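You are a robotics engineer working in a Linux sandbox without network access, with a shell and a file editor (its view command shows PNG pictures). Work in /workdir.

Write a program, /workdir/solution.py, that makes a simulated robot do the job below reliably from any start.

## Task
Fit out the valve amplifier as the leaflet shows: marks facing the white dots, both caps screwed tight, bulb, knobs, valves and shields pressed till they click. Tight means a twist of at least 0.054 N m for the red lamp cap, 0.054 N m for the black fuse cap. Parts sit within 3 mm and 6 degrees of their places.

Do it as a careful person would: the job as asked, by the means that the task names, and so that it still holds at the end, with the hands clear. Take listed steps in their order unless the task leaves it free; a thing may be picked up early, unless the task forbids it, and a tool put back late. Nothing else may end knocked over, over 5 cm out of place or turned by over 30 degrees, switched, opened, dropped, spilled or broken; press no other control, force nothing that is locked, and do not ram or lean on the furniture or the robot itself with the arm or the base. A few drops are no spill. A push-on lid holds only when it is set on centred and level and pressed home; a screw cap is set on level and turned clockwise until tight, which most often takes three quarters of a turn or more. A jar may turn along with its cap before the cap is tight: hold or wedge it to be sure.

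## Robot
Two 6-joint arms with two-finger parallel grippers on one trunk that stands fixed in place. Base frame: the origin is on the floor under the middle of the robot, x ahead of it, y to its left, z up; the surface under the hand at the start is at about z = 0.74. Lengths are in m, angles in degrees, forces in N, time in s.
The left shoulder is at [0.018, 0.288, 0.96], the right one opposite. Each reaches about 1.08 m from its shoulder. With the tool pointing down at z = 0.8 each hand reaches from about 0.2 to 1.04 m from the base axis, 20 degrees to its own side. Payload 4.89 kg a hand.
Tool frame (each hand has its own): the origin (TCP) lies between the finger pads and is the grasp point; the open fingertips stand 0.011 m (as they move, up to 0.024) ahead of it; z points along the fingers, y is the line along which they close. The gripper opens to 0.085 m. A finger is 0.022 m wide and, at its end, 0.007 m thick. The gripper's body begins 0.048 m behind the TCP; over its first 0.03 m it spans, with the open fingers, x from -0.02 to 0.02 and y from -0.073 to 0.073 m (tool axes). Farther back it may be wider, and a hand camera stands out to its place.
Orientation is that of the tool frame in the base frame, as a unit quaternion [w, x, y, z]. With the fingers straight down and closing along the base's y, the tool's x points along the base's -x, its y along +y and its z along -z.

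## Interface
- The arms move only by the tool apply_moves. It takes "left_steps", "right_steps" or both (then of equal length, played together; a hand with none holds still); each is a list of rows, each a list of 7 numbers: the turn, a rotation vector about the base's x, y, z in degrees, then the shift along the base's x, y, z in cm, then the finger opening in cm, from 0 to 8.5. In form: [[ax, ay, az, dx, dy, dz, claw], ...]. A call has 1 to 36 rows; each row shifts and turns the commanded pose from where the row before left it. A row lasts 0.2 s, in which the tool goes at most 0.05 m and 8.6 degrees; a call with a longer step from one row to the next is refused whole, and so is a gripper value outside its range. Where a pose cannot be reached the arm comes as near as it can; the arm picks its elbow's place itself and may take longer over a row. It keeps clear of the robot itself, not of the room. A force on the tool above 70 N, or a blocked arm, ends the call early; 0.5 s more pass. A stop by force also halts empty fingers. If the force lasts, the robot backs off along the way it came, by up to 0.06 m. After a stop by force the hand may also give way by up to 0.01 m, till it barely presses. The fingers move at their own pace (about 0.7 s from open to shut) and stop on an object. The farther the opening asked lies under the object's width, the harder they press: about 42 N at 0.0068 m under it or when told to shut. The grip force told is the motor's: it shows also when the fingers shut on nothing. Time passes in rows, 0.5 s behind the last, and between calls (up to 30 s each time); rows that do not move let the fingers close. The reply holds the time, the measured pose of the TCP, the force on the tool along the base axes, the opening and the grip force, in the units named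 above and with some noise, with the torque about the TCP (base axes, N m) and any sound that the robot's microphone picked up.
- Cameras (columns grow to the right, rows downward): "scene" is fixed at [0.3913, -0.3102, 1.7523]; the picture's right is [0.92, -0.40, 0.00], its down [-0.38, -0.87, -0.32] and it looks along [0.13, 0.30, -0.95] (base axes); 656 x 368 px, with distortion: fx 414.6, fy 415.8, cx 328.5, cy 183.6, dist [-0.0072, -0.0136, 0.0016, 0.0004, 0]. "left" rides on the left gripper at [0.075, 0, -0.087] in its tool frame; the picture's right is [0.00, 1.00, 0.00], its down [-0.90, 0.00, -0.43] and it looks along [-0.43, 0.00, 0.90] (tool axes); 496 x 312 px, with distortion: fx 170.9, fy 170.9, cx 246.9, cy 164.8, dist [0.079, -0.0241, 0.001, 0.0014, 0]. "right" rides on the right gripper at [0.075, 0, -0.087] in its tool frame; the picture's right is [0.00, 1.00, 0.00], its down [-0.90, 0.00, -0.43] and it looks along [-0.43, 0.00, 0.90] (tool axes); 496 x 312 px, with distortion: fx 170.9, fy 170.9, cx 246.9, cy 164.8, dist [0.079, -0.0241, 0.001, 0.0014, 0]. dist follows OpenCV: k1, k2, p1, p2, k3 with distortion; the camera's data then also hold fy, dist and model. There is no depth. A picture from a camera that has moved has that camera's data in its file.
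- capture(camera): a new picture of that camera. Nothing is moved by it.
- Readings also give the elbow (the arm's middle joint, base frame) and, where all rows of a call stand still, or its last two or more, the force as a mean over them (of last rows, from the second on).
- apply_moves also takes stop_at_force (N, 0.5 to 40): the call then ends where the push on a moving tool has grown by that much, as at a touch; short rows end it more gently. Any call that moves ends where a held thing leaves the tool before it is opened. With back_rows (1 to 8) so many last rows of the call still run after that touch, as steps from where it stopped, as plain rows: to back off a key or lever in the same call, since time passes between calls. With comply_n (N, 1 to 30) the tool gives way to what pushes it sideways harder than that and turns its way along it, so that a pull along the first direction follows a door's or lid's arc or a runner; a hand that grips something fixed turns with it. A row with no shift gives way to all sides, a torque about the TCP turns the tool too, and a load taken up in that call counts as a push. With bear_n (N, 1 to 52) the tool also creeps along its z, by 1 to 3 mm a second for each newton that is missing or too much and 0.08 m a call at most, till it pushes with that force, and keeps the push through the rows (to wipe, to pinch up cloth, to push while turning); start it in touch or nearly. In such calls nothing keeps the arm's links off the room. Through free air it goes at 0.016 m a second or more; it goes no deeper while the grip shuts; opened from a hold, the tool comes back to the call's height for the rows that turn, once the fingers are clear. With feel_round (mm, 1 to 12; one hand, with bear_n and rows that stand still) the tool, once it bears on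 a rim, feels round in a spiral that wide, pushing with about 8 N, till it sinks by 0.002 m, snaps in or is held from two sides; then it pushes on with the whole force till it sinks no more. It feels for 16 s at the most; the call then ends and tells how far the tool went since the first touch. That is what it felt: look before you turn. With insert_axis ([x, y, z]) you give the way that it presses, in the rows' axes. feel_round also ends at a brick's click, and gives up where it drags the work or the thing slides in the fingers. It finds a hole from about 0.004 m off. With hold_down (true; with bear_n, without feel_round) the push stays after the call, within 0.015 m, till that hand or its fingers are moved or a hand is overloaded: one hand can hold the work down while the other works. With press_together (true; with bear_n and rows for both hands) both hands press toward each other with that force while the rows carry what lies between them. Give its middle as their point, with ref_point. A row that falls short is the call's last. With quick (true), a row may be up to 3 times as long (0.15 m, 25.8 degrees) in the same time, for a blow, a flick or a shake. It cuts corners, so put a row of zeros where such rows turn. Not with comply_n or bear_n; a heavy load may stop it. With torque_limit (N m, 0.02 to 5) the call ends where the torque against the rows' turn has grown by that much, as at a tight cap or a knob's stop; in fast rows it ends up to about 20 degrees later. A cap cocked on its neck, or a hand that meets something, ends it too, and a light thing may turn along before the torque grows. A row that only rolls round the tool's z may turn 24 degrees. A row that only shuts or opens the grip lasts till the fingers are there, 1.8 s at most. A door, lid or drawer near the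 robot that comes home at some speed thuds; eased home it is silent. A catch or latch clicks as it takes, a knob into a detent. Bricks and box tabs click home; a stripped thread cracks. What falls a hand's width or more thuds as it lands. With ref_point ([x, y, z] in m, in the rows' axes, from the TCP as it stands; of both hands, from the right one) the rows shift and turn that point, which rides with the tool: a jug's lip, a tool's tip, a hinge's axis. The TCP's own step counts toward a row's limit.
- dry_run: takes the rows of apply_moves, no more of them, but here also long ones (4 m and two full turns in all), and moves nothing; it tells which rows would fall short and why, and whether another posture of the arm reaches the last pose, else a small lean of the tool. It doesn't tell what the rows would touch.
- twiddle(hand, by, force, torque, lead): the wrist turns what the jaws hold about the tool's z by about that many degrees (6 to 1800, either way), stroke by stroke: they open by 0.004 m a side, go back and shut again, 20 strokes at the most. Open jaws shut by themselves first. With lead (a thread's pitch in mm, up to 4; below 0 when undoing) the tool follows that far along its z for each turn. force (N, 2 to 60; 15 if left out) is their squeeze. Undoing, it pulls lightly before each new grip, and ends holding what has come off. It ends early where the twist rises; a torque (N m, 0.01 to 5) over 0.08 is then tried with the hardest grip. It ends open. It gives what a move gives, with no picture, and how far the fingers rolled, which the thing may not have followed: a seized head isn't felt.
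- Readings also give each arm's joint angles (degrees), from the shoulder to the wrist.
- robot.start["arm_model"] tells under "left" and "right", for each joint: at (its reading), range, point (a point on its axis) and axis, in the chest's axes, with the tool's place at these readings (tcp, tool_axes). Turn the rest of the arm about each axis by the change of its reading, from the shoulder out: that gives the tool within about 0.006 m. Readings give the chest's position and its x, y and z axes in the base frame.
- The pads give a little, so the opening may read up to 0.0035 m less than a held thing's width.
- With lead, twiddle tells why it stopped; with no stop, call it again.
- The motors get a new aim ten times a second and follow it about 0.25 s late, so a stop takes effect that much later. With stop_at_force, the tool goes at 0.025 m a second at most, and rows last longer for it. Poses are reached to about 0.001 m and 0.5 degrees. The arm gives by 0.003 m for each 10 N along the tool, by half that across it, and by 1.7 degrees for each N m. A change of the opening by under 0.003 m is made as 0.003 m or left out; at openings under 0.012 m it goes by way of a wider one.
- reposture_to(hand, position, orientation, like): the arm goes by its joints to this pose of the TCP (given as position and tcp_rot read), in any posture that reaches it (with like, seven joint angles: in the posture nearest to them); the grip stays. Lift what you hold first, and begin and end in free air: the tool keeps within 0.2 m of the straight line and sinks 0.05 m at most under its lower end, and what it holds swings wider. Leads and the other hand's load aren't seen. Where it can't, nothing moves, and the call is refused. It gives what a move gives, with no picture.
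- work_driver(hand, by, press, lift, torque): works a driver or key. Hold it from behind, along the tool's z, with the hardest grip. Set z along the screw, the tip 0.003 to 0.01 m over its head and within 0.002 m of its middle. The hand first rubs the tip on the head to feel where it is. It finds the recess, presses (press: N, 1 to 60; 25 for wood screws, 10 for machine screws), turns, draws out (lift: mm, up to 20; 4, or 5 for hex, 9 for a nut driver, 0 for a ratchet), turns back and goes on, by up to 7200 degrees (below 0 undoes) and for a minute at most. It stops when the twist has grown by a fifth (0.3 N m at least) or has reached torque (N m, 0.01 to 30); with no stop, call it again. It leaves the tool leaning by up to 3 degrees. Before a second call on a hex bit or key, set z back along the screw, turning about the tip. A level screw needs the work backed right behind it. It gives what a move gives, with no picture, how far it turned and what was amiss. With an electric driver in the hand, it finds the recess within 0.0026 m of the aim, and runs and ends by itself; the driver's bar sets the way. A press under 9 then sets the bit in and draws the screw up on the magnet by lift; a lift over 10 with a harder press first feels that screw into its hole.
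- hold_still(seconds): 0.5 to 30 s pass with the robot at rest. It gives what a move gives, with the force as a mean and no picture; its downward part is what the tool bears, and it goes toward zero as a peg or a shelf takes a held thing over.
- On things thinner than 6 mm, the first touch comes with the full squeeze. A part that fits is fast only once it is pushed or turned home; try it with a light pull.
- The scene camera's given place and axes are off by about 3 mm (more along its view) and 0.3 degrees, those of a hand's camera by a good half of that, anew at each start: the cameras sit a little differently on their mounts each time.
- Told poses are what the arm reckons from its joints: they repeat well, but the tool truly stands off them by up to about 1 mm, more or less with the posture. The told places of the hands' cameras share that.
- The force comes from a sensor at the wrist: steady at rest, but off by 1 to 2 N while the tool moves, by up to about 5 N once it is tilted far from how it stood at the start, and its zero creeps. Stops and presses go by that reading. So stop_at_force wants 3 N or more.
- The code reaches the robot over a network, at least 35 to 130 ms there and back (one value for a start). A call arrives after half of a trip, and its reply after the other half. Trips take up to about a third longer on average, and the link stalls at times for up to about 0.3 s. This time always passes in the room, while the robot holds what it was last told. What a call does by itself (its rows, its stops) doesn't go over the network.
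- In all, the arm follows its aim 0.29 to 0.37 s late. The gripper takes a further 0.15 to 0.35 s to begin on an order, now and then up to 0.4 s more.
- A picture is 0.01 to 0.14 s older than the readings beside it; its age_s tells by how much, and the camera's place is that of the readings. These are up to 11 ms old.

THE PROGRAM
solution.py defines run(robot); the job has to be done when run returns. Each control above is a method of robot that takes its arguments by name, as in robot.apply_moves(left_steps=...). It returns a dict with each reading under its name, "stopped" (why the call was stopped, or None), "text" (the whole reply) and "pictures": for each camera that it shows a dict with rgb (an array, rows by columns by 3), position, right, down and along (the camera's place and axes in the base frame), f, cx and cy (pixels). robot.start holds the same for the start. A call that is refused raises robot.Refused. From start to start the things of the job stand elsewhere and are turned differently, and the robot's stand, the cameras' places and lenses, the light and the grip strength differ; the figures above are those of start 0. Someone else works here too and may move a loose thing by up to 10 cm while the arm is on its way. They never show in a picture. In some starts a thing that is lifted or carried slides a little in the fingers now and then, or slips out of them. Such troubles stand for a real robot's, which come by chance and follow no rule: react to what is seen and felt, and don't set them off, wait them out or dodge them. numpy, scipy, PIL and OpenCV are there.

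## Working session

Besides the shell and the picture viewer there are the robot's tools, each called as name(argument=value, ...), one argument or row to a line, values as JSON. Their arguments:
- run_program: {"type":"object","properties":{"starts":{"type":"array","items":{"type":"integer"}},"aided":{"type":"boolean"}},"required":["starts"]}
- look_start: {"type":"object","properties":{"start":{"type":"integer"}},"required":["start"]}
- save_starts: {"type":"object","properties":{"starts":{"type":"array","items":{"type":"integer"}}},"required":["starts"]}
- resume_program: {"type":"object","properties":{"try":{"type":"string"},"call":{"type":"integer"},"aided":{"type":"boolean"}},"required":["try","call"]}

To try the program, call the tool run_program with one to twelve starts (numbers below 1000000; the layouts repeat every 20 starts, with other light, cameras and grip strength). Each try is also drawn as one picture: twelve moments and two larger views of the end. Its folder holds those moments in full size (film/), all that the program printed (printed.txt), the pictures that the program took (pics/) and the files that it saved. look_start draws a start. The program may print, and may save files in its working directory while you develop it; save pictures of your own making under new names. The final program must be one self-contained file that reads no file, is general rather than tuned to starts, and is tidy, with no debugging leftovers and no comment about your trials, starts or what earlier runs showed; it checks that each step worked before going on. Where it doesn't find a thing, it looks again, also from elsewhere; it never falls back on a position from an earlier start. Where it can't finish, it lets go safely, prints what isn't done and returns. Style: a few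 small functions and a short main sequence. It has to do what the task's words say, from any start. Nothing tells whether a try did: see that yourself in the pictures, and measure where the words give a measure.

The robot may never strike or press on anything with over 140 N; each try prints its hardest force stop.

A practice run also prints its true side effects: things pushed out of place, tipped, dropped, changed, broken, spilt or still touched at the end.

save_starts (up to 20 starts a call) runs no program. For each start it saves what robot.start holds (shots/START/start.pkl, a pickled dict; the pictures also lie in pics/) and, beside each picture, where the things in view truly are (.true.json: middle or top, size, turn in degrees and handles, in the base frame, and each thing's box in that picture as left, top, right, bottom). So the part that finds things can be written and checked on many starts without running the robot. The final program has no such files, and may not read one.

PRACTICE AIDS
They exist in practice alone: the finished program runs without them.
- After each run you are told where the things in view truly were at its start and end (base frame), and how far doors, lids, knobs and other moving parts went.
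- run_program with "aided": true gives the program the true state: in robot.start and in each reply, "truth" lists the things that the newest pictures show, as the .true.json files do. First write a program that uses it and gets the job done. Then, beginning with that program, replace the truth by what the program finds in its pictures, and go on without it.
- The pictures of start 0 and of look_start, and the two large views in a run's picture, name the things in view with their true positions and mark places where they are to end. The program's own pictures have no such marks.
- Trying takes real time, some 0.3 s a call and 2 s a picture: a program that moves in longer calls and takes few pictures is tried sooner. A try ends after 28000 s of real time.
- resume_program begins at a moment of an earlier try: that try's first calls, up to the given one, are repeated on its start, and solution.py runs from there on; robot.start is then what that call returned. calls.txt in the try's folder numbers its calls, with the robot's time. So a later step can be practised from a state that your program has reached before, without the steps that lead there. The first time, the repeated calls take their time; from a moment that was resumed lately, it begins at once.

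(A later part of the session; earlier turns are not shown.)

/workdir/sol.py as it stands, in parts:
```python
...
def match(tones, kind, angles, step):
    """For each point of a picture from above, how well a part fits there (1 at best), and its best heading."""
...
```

```bash
cd /workdir; cat > t9.py <<'E'
import re,glob,numpy as np
np.set_printoptions(precision=1,suppress=True,linewidth=170,legacy='1.25')
for f in sorted(glob.glob('runs/015*/log.txt')):
    prev=None; seq=[]; name=''
    for l in open(f):
        if l.startswith('FIT'): name=l.split(' call')[0][4:]
        m=re.match(r"  #(\d+) ([LR]) \d+ (\{.*\})? t \S+ (\[.*?\]) F (\[.*?\]) w (\S+)",l)
        if not m: continue
        p,F=np.array(eval(m[4])),np.array(eval(m[5])); o=eval(m[3] or '{}')
        if 'bear_n' in o and 'feel_round' not in o:
            d=p[:2]-np.array([.06,.42*(1 if m[2]=='L' else -1)]); d/=np.linalg.norm(d); R=np.array([d,[-d[1],d[0]]])
            seq.append(f"{o['bear_n']}:d{R@(p-prev[0])[:2]*1e3}F{R@(F-prev[1])[:2]}"+'*'*('snap' in l))
        else:
            if len(seq)>1 or seq and '17' in seq[0][:3]: print(name,m[2],*seq)
            seq=[]; prev=p,F
E
python3 t9.py | awk 'NR%2' | cut -c1-170
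```

```text
4 cream knob R 10:d[-0.1  0. ]F[-2.9  0.6] 15:d[-0.1  0. ]F[-5.1  0.5] 22:d[-0.4  0.3]F[-7.2  3.8]*
8 black knob R 15:d[0. 0.]F[-2.9  0.2] 22:d[-0.2  0. ]F[-4.6  0.5]*
9 small valve L 15:d[ 1.  -0.2]F[ 0.  -1.5] 22:d[1.5 1. ]F[0.9 1.9] 30:d[2.6 2.6]F[1.5 4.2]*
10 small valve R 15:d[ 1.6 -0.1]F[ 0.4 -1. ] 22:d[ 2.1 -0.3]F[ 1.3 -2.4] 30:d[ 3.  -1.1]F[ 2.1 -2.5]
10 small valve L 17:d[-0.5 -0.3]F[-0.9  0.9]
12 shield R 15:d[ 0.5 -0.1]F[-1.7  0.2] 22:d[ 0.3 -0.1]F[-2.4  1.1]*
4 cream knob L 15:d[0.1 0.1]F[-1.4 -0.2] 22:d[-0.1 -0.2]F[-4.  -0.6]*
6 black knob L 10:d[-0.2 -0. ]F[-0.2 -0.5] 15:d[-0.2 -0. ]F[-2.5 -0.6] 22:d[-0.4 -0.3]F[-5.2 -0.8]*
9 small valve L 17:d[ 0.  -0.4]F[-2.8  1.9]
10 small valve R 17:d[-0.2 -0.1]F[-2.1 -2. ]
11 small valve L 17:d[-0.3 -0.2]F[-2.8 -1.8]
12 shield R 15:d[0.4 0.3]F[-1.2  0.3] 22:d[0.3 0.4]F[-5.9 -0.2]*
4 cream knob R 10:d[ 0.8 -0.7]F[ 3.  -1.8] 15:d[ 0.8 -0.7]F[-0.8 -2. ] 22:d[ 1.  -0.9]F[-3.  -1.4]*
6 black knob L 15:d[0.1 0.1]F[-2.  -0.1] 22:d[ 0.1 -0.3]F[-3.7  0.1]*
9 small valve L 17:d[-0.1 -0.4]F[ 0.5 -0.3]*
11 small valve L 17:d[-0.1 -0.2]F[0.  0.5]*
13 shield R 15:d[ 0.2 -0.1]F[-1.1  0.3] 22:d[0.2 0.1]F[-4.6  0.3]*
15 rectifier R 15:d[0.7 0.1]F[-0.7 -0.1] 22:d[1.4 0.6]F[-1.5  1.8]*
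17 power valve L 15:d[-0.1  0.1]F[-3.  -1.4] 22:d[0.4 0.1]F[-3.  -0.3]*
5 cream knob R 10:d[0.2 0.2]F[-2.7  1.1] 15:d[0.2 0.2]F[-3.4  1.1] 22:d[-0.   0.1]F[-6.5  1.4]*
9 small valve L 17:d[-0.6  0.3]F[-1.1  0.2]
10 small valve L 17:d[ 0.1 -0.2]F[-1.3  3.9]
11 small valve L 17:d[-0.4 -0.2]F[-3.3  1.1]
12 shield R 15:d[0.1 0.3]F[-0.1  0.4] 22:d[0.2 0.6]F[-4.   0.4]*
14 shield L 15:d[0.4 0.1]F[-1.1 -0.6] 22:d[0.4 0.3]F[-2.6 -1.7]*
17 power valve R 15:d[ 0.1 -0.1]F[-2.3 -0. ] 22:d[-0.1  0.1]F[-3.3  0.1] 30:d[0.3 0.2]F[-8.6  2.7]*
```

```bash
cd /workdir && grep -h "lead" runs/015*/log.txt runs/013*/log.txt | sed "s/{'by.*}//" | cut -c1-330; grep -n -A12 "lead" runs/015_start4/calls.txt | head -30 | cut -c1-200
```

```text
  #154 R 0  t 439.2 [0.5402, -0.1679, 0.8376] F [-0.1, 1.0, 0.6] w 0.0296 0.1 fingers rolled: 900.0 | strokes: 7
  #155 R 0  t 465.4 [0.5404, -0.1679, 0.8375] F [0.2, -0.1, 0.6] w 0.0296 0.0 fingers rolled: 160.0 | strokes: 4 | stopped: the twist at the wrist rose to the torque asked for
  #186 R 0  t 594.4 [0.5401, -0.1245, 0.8341] F [-0.2, -0.1, 1.0] w 0.03 0.0 fingers rolled: 900.0 | strokes: 7
  #187 R 0  t 620.9 [0.5401, -0.1246, 0.834] F [-0.2, -0.4, 0.3] w 0.0292 0.0 fingers rolled: 176.0 | strokes: 4 | stopped: the twist at the wrist rose to the torque asked for
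  #297 R 0  t 782.6 [0.5893, -0.1246, 0.8355] F [-0.5, -0.6, 0.0] w 0.0293 0.0 fingers rolled: 1.0 | strokes: 2 | stopped: the twist at the wrist rose to the torque asked for
  #312 R 0  t 813.5 [0.5889, -0.1245, 0.8358] F [-0.1, -0.2, -0.1] w 0.0289 0.1 fingers rolled: 1.0 | strokes: 2 | stopped: the twist at the wrist rose to the torque asked for
  #334 R 0  t 898.3 [0.5903, -0.1244, 0.8335] F [-0.2, -0.3, -0.6] w 0.0289 0.2 fingers rolled: 851.0 | strokes: 7
  #335 R 0  t 932.8 [0.5899, -0.1249, 0.8343] F [0.2, -0.4, 0.0] w 0.0293 0.1 fingers rolled: 228.0 | strokes: 4 | stopped: the twist at the wrist rose to the torque asked for
  #163 R 0  t 451.4 [0.6399, -0.1677, 0.8364] F [-0.8, 0.1, 0.2] w 0.0296 0.0 fingers rolled: 900.0 | strokes: 7
  #164 R 0  t 476.6 [0.6401, -0.1677, 0.8362] F [-0.8, 0.1, 0.3] w 0.0304 0.1 fingers rolled: 161.0 | strokes: 4 | stopped: the twist at the wrist rose to the torque asked for
  #220 R 0  t 652.2 [0.6395, -0.1248, 0.8332] F [-1.3, 0.4, -0.1] w 0.03 0.1 fingers rolled: 900.0 | strokes: 7
  #221 R 0  t 677.8 [0.6395, -0.1248, 0.8329] F [-0.7, 0.4, -0.3] w 0.0296 0.0 fingers rolled: 162.0 | strokes: 4 | stopped: the twist at the wrist rose to the torque asked for
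  #195 R 0  t 519.4 [0.59, -0.0176, 0.8358] F [-0.7, 0.4, 0.7] w 0.0293 0.1 fingers rolled: 900.0 | strokes: 7
  #196 R 0  t 545.5 [0.5903, -0.0177, 0.8355] F [-0.2, 0.4, 0.6] w 0.0296 0.1 fingers rolled: 150.0 | strokes: 4 | stopped: the twist at the wrist rose to the torque asked for
  #228 R 0  t 670.8 [0.5907, 0.0253, 0.834] F [-0.9, 0.1, 0.7] w 0.0296 0.1 fingers rolled: 900.0 | strokes: 7
  #229 R 0  t 697.0 [0.5911, 0.0254, 0.8339] F [-0.4, 0.1, 0.3] w 0.03 0.1 fingers rolled: 166.0 | strokes: 4 | stopped: the twist at the wrist rose to the torque asked for
  #232 R 0  t 555.6 [0.5904, -0.1181, 0.8379] F [-0.2, -0.5, 0.1] w 0.0296 0.1 fingers rolled: 900.0 | strokes: 7
  #233 R 0  t 580.8 [0.5899, -0.118, 0.8376] F [-0.1, -0.6, 0.0] w 0.0296 0.1 fingers rolled: 155.0 | strokes: 4 | stopped: the twist at the wrist rose to the torque asked for
  #426 R 0  t 1025.7 [0.5395, -0.1753, 0.8335] F [-0.8, 0.2, 0.2] w 0.0305 0.1 fingers rolled: 900.0 | strokes: 7
  #427 R 0  t 1051.9 [0.54, -0.1752, 0.8339] F [0.0, -1.2, -0.8] w 0.0297 0.1 fingers rolled: 161.0 | strokes: 4 | stopped: the twist at the wrist rose to the torque asked for
  #452 R 0  t 1173.7 [0.5891, -0.1182, 0.838] F [0.0, -0.2, -0.9] w 0.03 0.0 fingers rolled: 900.0 | strokes: 7
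  #453 R 0  t 1199.3 [0.5888, -0.1184, 0.8377] F [0.6, -0.3, -1.2] w 0.0289 0.1 fingers rolled: 177.0 | strokes: 4 | stopped: the twist at the wrist rose to the torque asked for
  #946 R 0  t 2585.6 [0.5885, -0.0751, 0.83] F [0.5, -0.9, -0.2] w 0.03 0.0 fingers rolled: 900.0 | strokes: 7
  #947 R 0  t 2611.7 [0.5892, -0.0745, 0.8291] F [0.2, -1.0, -0.1] w 0.0289 0.0 fingers rolled: 177.0 | strokes: 4 | stopped: the twist at the wrist rose to the torque asked for
  #187 R 0  t 455.3 [0.5423, -0.0185, 0.8389] F [0.0, -0.2, 0.0] w 0.0296 0.1 fingers rolled: 900.0 | strokes: 7
  #188 R 0  t 481.2 [0.5406, -0.0188, 0.8388] F [0.1, -0.5, 0.0] w 0.0299 0.0 fingers rolled: 169.0 | strokes: 4 | stopped: the twist at the wrist rose to the torque asked for
  #408 L 0  t 1063.2 [0.5393, 0.0242, 0.8305] F [0.4, -0.4, 0.8] w 0.0296 0.0 fingers rolled: 900.0 | strokes: 6
  #409 L 0  t 1087.8 [0.5398, 0.0242, 0.8305] F [0.3, -0.7, 0.5] w 0.0299 0.0 fingers rolled: 129.0 | strokes: 3 | stopped: the twist at the wrist rose to the torque asked for
```

```bash
cd /workdir && wc -l src/*.py && cat src/1_base.py src/2_parts.py
```

```text
  244 src/1_base.py
  160 src/2_parts.py
  284 src/3_bench.py
  167 src/4_find.py
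  203 src/5_hands.py
  240 src/6_job.py
 1298 total
"""Fits out the valve amplifier as its leaflet shows.

Lengths are in metres and angles in degrees. Places on the amplifier are given as (u, v): u runs
from its row of sockets to the back, v to the left. A part's own lengths run from its foot, the
end that goes into or onto the amplifier, to its head.
"""
from functools import lru_cache
from itertools import product
from typing import Callable, NamedTuple

import cv2
import numpy as np
from scipy.ndimage import grey_dilation
from scipy.optimize import LinearConstraint, least_squares, milp
from scipy.spatial.transform import Rotation

TABLE = 0.74
DECK = TABLE + 0.0503
UP = np.array([0.0, 0.0, 1.0])
WIDE = 0.085
DOTS = [(-0.0373, 0.126 - 0.042 * i) for i in range(5)] + [(-0.0234, v) for v in (-0.02, -0.071, -0.124)]


class Trouble(Exception):
    """A step did not work."""


# ---------------------------------------------------------------- geometry

def wrap(angle):
    return (angle + 180) % 360 - 180


def level(angle):
    """The level unit vector of a heading."""
    angle = np.radians(angle)
    return np.stack([np.cos(angle), np.sin(angle), np.zeros_like(angle)], -1)


def heading(vector):
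    return np.degrees(np.arctan2(vector[..., 1], vector[..., 0]))


def grid(*axes):
    return np.stack(np.meshgrid(*axes, indexing="ij"), -1)


def disc(radius):
    return cv2.getStructuringElement(cv2.MORPH_ELLIPSE, (2 * round(radius) + 1,) * 2)


def peak(image):
    return np.unravel_index(image.argmax(), image.shape)


class Pose(NamedTuple):
    """Zero yaw has the camera toward the robot. Tilt points the fingers to its side, lean lifts one finger."""
    at: np.ndarray
    yaw: float = 0.0
    tilt: float = 0.0
    lean: float = 0.0

    @property
    def axes(self):
        angles = np.stack([self.yaw, self.lean, self.tilt], -1)
        return Rotation.from_euler("ZXY", angles, degrees=True).as_matrix() * [-1, 1, -1]

    def carrying(self, point):
        """The pose that has a point of the tool where this one has its grasp point."""
        return self._replace(at=self.at - self.axes @ point)

    def raised(self, by):
        return self._replace(at=self.at + by * UP)


def fingertip(opening):
    """How far the fingertips stand ahead of the grasp point."""
    return np.sqrt(0.0575 ** 2 - (opening / 2 - 0.0057) ** 2) - 0.033


@lru_cache(maxsize=64)
def gripper_boxes(opening):
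    """The gripper as boxes of surface points in the tool frame, the fingers' four first."""
    y, z = opening / 2, fingertip(opening)
    pairs = [(0.011, y, y + 0.008, z - 0.014, z), (0.011, y, y + 0.012, z - 0.04, z - 0.014),
             (0.014, y, y + 0.031, z - 0.06, z - 0.04), (0.02, y, max(y + 0.031, 0.06), -0.07, z - 0.06)]
    boxes = [(-x, x, side * a, side * b, c, d) for x, a, b, c, d in pairs for side in (1, -1)]
    boxes += [(-0.02, 0.02, -0.073, 0.073, -0.1, -0.055), (-0.038, 0.038, -0.04, 0.04, -0.15, -0.085),
              (-0.055, -0.03, -0.03, 0.03, -0.126, -0.084), (0.03, 0.098, -0.025, 0.025, -0.13, -0.085)]
    result = []
    for i, box in enumerate(boxes):
        spans = zip(box[::2], box[1::2])
        points = grid(*[np.linspace(a, b, 2 + int(abs(b - a) / (0.005 if i < 6 else 0.01))) for a, b in spans])
        skin = np.ones(points.shape[:3], bool)
        skin[1:-1, 1:-1, 1:-1] = False
        result.append(points[skin])
    return result


# ---------------------------------------------------------------- pictures

class View:
    """A hand camera's picture. The mount is the correction of the camera's told place and axes."""

    def __init__(self, picture, pose, opening, mount, arm):
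        self.picture, self.pose, self.opening, self.arm = picture, pose, opening, arm
        self.rgb = np.asarray(picture["rgb"], np.float32)[..., :3]
        self.free = np.ones(self.rgb.shape[:2], np.float32)
        self.remount(mount)
        self.hide(pose.at + box @ pose.axes.T for box in gripper_boxes(round(opening, 3))[:9])

    def hide(self, solids):
        for points in solids:
            outline = cv2.convexHull(self.project(points).astype(np.int32))
            cv2.fillConvexPoly(self.free, outline, 0)
            cv2.polylines(self.free, [outline], True, 0, 2)

    def remount(self, mount):
        told = Rotation.from_matrix(np.array([self.picture[k] for k in ("right", "down", "along")]).T)
        self.at = self.picture["position"] + told.apply(mount[:3])
        self.axes = (told * Rotation.from_rotvec(mount[3:])).as_matrix()

    def project(self, points):
        lens = self.picture
        local = (points - self.at) @ self.axes
        x, y = np.moveaxis(local[..., :2] / np.maximum(local[..., 2:], 1e-3), -1, 0).clip(-3, 3)
        k1, k2, p1, p2 = lens["dist"][:4]
        r2 = np.minimum(x * x + y * y, 3.2)
        radial = 1 + k1 * r2 + k2 * r2 * r2
        return np.stack([lens["f"] * (x * radial + 2 * p1 * x * y + p2 * (r2 + 2 * x * x)) + lens["cx"],
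                         lens["fy"] * (y * radial + 2 * p2 * x * y + p1 * (r2 + 2 * y * y)) + lens["cy"]], -1)

    def sample(self, points, *images):
        """What each image holds where a 2-D array of points shows."""
        pixels = self.project(points).astype(np.float32)
        return [cv2.remap(image, pixels, None, cv2.INTER_LINEAR) for image in images]


# ---------------------------------------------------------------- arms

class Arm:
    def __init__(self, robot, side):
        self.robot, self.side, self.reply = robot, side, robot.start
        self.sign = 1 if side == "left" else -1
        self.base = np.array([0.06, 0.42 * self.sign, 0.96])
        self.home = Pose(np.array([0.28, 0.82 * self.sign, 1.05]))
        self.opening = WIDE
        self.mount = np.zeros(6)
        self.amp = None
        self.held = None
        self.clicked = False

    @property
    def axes(self):
        return Rotation.from_quat(np.roll(self.reply[self.side + "_tcp_rot"], -1)).as_matrix()

    @property
    def pose(self):
        yaw, lean, tilt = Rotation.from_matrix(self.axes * [-1, 1, -1]).as_euler("ZXY", degrees=True)
        return Pose(np.array(self.reply[self.side + "_position"]), yaw, tilt, lean)

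    @property
    def width(self):
        return self.reply[self.side + "_gripper_width"]

    @property
    def tips(self):
        """The height of the fingertips' lowest corner."""
        return self.pose.at[2] + fingertip(self.width) * self.axes[2, 2] - 0.011 * abs(self.axes[2, 0])

    def bearing(self, pose):
        """The heading of the plane in which the arm's links move."""
        wrist = pose.at - 0.2418 * pose.axes[..., 2] - self.base
        offset = np.arcsin(np.minimum(0.134 / np.hypot(wrist[..., 0], wrist[..., 1]), 1))
        return heading(wrist) + self.sign * np.degrees(offset)

    def links(self, poses):
        """Points along the middle of forearm and wrist for an array of poses, and which are in reach."""
        axes, bearing = poses.axes, self.bearing(poses)
        ahead, left = level(bearing), level(bearing + 90)
        wrist = poses.at - 0.2418 * axes[..., 2]
        link = np.cross(axes[..., 2], left)
        link /= np.linalg.norm(link, axis=-1, keepdims=True)
        knee = wrist - 0.1 * link
        out, rise = ((knee - self.base) * ahead).sum(-1), knee[:, 2] - self.base[2]
        span = np.hypot(out, rise)
        slope = np.arctan2(rise, out) + np.arccos(np.clip((span ** 2 + 0.027) / (0.85 * span), -1, 1))
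        elbow = self.base + 0.425 * (np.cos(slope)[:, None] * ahead + np.sin(slope)[:, None] * UP)
        chain = [elbow, knee + 0.127 * self.sign * left, knee, wrist, wrist + 0.07 * axes[..., 2]]
        points = [a + t * (b - a) for a, b in zip(chain, chain[1:]) for t in np.linspace(0, 1, 6)]
        wound_up = (axes[..., 0] * link).sum(-1) > np.cos(np.radians(9))
        return np.stack(points, 1), (0.25 < span) & (span < 0.79) & (self.sign * wrist[:, 1] > -0.28) & ~wound_up

    def between(self, start, end, step=0.04):
        """Poses a row apart on the straight way, turning the way that the wrist can."""
        first, last = (self.bearing(p) + wrap(p.yaw - self.bearing(p)) for p in (start, end))
        turn = np.hypot(last - first, end.tilt - start.tilt) + abs(end.lean - start.lean)
        count = 1 + int(max(turn / 7.5, np.linalg.norm(end.at - start.at) / step))
        return Pose(*(np.linspace(a, b, count + 1) for a, b in zip(start._replace(yaw=first), end._replace(yaw=last))))

    def rows(self, rows, **options):
        """Plays rows of turn and shift. Tells whether they were stopped."""
        rows = [[*map(float, row[:3]), *(100 * float(x) for x in row[3:]), 100 * float(self.opening)] for row in rows]
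        for i in range(0, len(rows), 36):
            self.reply = self.robot.apply_moves(**{self.side + "_steps": rows[i:i + 36]}, **options)
            self.clicked = self.clicked or "snap" in self.reply["text"]
            if self.reply["stopped"]:
                return True
        return False

    def move(self, *poses, step=0.04, **options):
        rows, start, axes = [], self.pose, self.axes
        for end in poses:
            way = self.between(start, end, step)
            frames = Rotation.from_matrix([axes, *way.axes[1:]])
            turns = (frames[1:] * frames[:-1].inv()).as_rotvec(degrees=True)
            rows += [*np.hstack([turns, np.diff(way.at, axis=0)]), np.zeros(6)]
            start, axes = end, end.axes
        return self.rows(rows[:-1], **options)

    def settle(self, pose):
        """Takes out what the joints fall short by."""
        for _ in range(4):
            miss = pose.at - self.pose.at
            if np.linalg.norm(miss) > 0.005:
                raise Trouble("the arm does not get there")
            if np.linalg.norm(miss) > 0.0005:
                self.rows([[0, 0, 0, *(0.6 * miss)]])

    def lower(self, depth, force=4):
        """Goes straight down till it touches. Tells whether it did."""
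        return self.rows([[0, 0, 0, 0, 0, -0.001]] * max(1, round(depth / 0.001)), stop_at_force=force)

    def bear(self, force, **options):
        """Presses straight down."""
        self.rows(np.zeros((5, 6)), bear_n=force, insert_axis=[0, 0, -1], **options)

    def grip(self, opening):
        self.opening = float(np.clip(opening, 0, WIDE))
        self.rows(np.zeros((2, 6)))

    def look(self):
        picture = self.robot.capture(camera=self.side)["pictures"][self.side]
        return View(picture, self.pose, self.width, self.mount, self)


# ---------------------------------------------------------------- the parts

# Tones against the mat: brightness in the middle and at the edge, redness, blueness, and glints.
BLACK = (-0.52, -1.1, 0.03, -0.01, 0.05)
GLASS = (-0.56, -0.5, 0, -0.02, 0.1)
PINS = (-0.55, -0.1, 0.03, -0.05, 0.2)
GETTER = (-0.05, -0.23, 0.05, -0.01, 0.14)
STEEL = (0.62, -0.25, 0.02, 0, 0.02)
BRICK = (-0.2, -0.62, 0.77, -0.14, 0.04)
RED = (-0.4, -0.6, 1.1, -0.03, 0.05)
CREAM = (0.54, 0.1, 0.06, -0.14, 0.05)
WHITE = (0.55, 0.25, 0.03, -0.06, 0.06)
BRASS = (-0.2, -0.3, 0.15, -0.46, 0.13)
SLIM = (0.1, 0, 0.02, -0.06, 0.25)
TONE_WEIGHTS = np.float32([1, 1.5, 1.5, 2.5])


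class Kind(NamedTuple):
    """A kind of part. Its bands are (end, radius, tone) in mm from the foot.

    At rest on the mat its middle is at a height and its axis has a pitch. The fingers find it so
    wide, and their tips go to the hold, a length from the foot.
    """
    name: str
    height: float
    pitch: float
    width: float
    hold: float
    bands: tuple

    @property
    def length(self):
        return self.bands[-1][0] / 1000

    @property
    def radius(self):
        return max(band[1] for band in self.bands) / 1000


FUSE = Kind("fuse", 0.003, 0, 0.0062, 0.02, ((32, 3, SLIM),))
BULB = Kind("bulb", 0.0051, 3, 0.0105, 0.0105, ((13, 4.5, BRASS), (27, 5.5, WHITE)))
FUSE_CAP = Kind("fuse cap", 0.0094, 0, 0.0197, 0.0115, ((23, 9.5, BLACK),))
LAMP_CAP = Kind("lamp cap", 0.0103, -4, 0.0195, 0.017, ((10, 11, STEEL), (29, 10, RED)))
CREAM_KNOB = Kind("cream knob", 0.009, 90, 0.0183, 0.006, ((18, 12.7, CREAM),))
BLACK_KNOB = Kind("black knob", 0.009, 90, 0.0183, 0.006, ((18, 12.7, BLACK),))
SMALL = Kind("small valve", 0.0104, 0, 0.021, 0.027, ((8.5, 7, PINS), (45.5, 10.4, GLASS), (53, 6.5, GETTER)))
SHIELD = Kind("shield", 0.0145, 0, 0.0283, 0.034, ((59, 14.3, STEEL),))
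RECTIFIER = Kind("rectifier", 0.0164, 0, 0.0324, 0.056,
                 ((12.5, 10, PINS), (39, 16, BRICK), (86, 16.3, GLASS), (93, 9.5, GETTER)))
POWER = Kind("power valve", 0.0156, -2, 0.0283, 0.052,
             ((12, 10, PINS), (38, 16, BLACK), (74, 14.2, GLASS), (81, 9, GETTER)))
KNOBS = (CREAM_KNOB, BLACK_KNOB)


class Part(NamedTuple):
    """The heading is that from foot to head; of a knob, that of its mark."""
    kind: Kind
    middle: np.ndarray
    heading: float
    pitch: float
    fit: float = 1.0

    @property
    def axis(self):
        return np.cos(np.radians(self.pitch)) * level(self.heading) + np.sin(np.radians(self.pitch)) * UP

    @property
    def in_wood(self):
        """Whether it stands in the fuse's block or in the rack."""
        return self.pitch > self.kind.pitch

    def point(self, length):
        return self.middle + np.multiply.outer(length - self.kind.length / 2, self.axis)

    def solids(self):
        """Points round both ends of each band."""
        side = level(self.heading + 90)
        ring = level(np.arange(0, 360, 30))[:, :2] @ [side, np.cross(self.axis, side)]
        starts = [0, *(band[0] for band in self.kind.bands)]
        return [np.concatenate([self.point(length / 1000) + radius / 1000 * ring for length in (start, end)])
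                for start, (end, radius, _) in zip(starts, self.kind.bands)]

    def distance(self, point):
        return np.hypot(*(self.middle - point)[:2])

    def overlaps(self, other, scale=0.72):
        spines = [part.point(np.linspace(part.kind.radius, part.kind.length - part.kind.radius, 12))[:, :2]
                  for part in (self, other)]
        return np.linalg.norm(spines[0][:, None] - spines[1], axis=-1).min() < scale * (self.kind.radius + other.kind.radius)


@lru_cache(maxsize=400)
def pattern(kind, angle, step):
    """A part as it looks from above with its shadow, and the weight of each point."""
    size = int((np.hypot(kind.length / 2, kind.radius) + 0.006) / step)
    offsets = 1000 * step * grid(*[np.arange(-size, size + 1)] * 2)
    along, across = offsets @ level(angle)[:2] + 500 * kind.length, np.abs(offsets @ level(angle + 90)[:2])
    if kind in KNOBS:
        along, across = 500 * kind.length, np.linalg.norm(offsets, axis=-1)
    tone, cover, gloss, gap, start = 0, 0, 0, np.inf, 0
    for end, radius, (middle, edge, *colour) in kind.bands:
        inside = np.minimum(np.minimum(along - start, end - along), radius - across)
        share, outward = (inside / 3 + 0.5).clip(0, 1), np.minimum(across / radius, 1) ** 2
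        tone = tone + share[..., None] * np.stack(np.broadcast_arrays(middle + (edge - middle) * outward, *colour), -1)
        cover, gloss, gap, start = cover + share, gloss + share * (1 - outward), np.minimum(gap, -inside), end
    tone[..., 0] -= (1 - cover) * (0.12 if kind in KNOBS else 0.35) * np.exp(-gap.clip(0) / 5)
    weight = ((7 - gap) / 4).clip(0, 1) * ((1 - 1.5 * gloss).clip(0.05) if kind is BLACK_KNOB else 1)
    return (tone * TONE_WEIGHTS).astype(np.float32), (weight / weight.sum()).astype(np.float32)


def match(tones, kind, angles, step):
    """For each point of a picture from above, how well a part fits there (1 at best), and its best heading."""
    def mean(image, weight):
        return cv2.filter2D(image, -1, weight, borderType=cv2.BORDER_CONSTANT)

    tones, angles, fits = tones * TONE_WEIGHTS, angles[:1] if kind in KNOBS else angles, []
    layers, power = cv2.split(tones), (tones ** 2).sum(-1)
    for angle in angles:
        tone, weight = pattern(kind, angle, step)
        light, own = mean(layers[0], weight), (tone[..., 0] * weight).sum()
        shared = sum(mean(layer, weight * tone[..., i]) for i, layer in enumerate(layers)) - 0.8 * light * own
        total = mean(power, weight) + (tone ** 2 * weight[..., None]).sum() - 0.8 * (light ** 2 + own ** 2)
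        fits.append(2 * shared / total)
    return np.max(fits, 0), angles[np.argmax(fits, 0)]


def assign(candidates, kinds):
    """The candidates that fit best, none on top of another and no more of a kind than is in the list."""
    if not candidates:
        return []
    each = np.eye(len(candidates))
    clashes = [each[i] + each[j] for i, a in enumerate(candidates) for j, b in enumerate(candidates[:i])
               if a.distance(b.middle) < 0.09 and a.overlaps(b)]
    same_kind = [[other.kind is part.kind for other in candidates] for part in candidates]
    limits = [1] * len(clashes) + [kinds.count(part.kind) for part in candidates]
    gains = np.array([np.log(0.4 / (1 - part.fit)) * part.kind.length * part.kind.radius for part in candidates])
    chosen = milp(-1e6 * gains, integrality=1, bounds=(0, 1),
                  constraints=LinearConstraint(np.array(clashes + same_kind, float), ub=limits)).x
    return [part for part, taken in zip(candidates, chosen) if taken > 0.5]


def find_mark(view, knob):
    """The heading of the line on a knob's top, which may run a little beside the middle as that was found."""
    angles, aside, out = np.arange(0, 360, 2.0), np.linspace(-0.003, 0.003, 25), np.linspace(0.001, 0.0085, 12)
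    points = (knob.point(knob.kind.length) + level(angles + 90)[:, None, None] * aside[:, None, None]
              + level(angles)[:, None, None] * out[:, None])
    light, = view.sample(points.reshape(len(angles), -1, 3), np.log(view.rgb.mean(-1) + 12))
    light = light.reshape(points.shape[:3]) * (1 if knob.kind is BLACK_KNOB else -1)
    ridge = (light[:, 7:-7] - np.maximum(light[:, :-14], light[:, 14:])).mean(-1).max(-1)
    return heading((ridge - 0.8 * ridge.max()).clip(0) @ level(angles))


def like_getter(view, valve, end):
    """How much an end of a small valve looks like its smooth purple head rather than its row of pins."""
    points = valve.middle + end * np.linspace(0.018, 0.026, 17)[:, None] * valve.axis
    tone, = view.sample(points + np.linspace(-0.008, 0.008, 33)[:, None, None] * level(valve.heading + 90), np.log(view.rgb + 12))
    light = tone.mean((1, 2))
    return (tone[6:-6] @ [1, -2, 1]).mean() - 0.15 * np.abs(light[4:-4] - (light[:-8] + light[8:]) / 2).mean()
```

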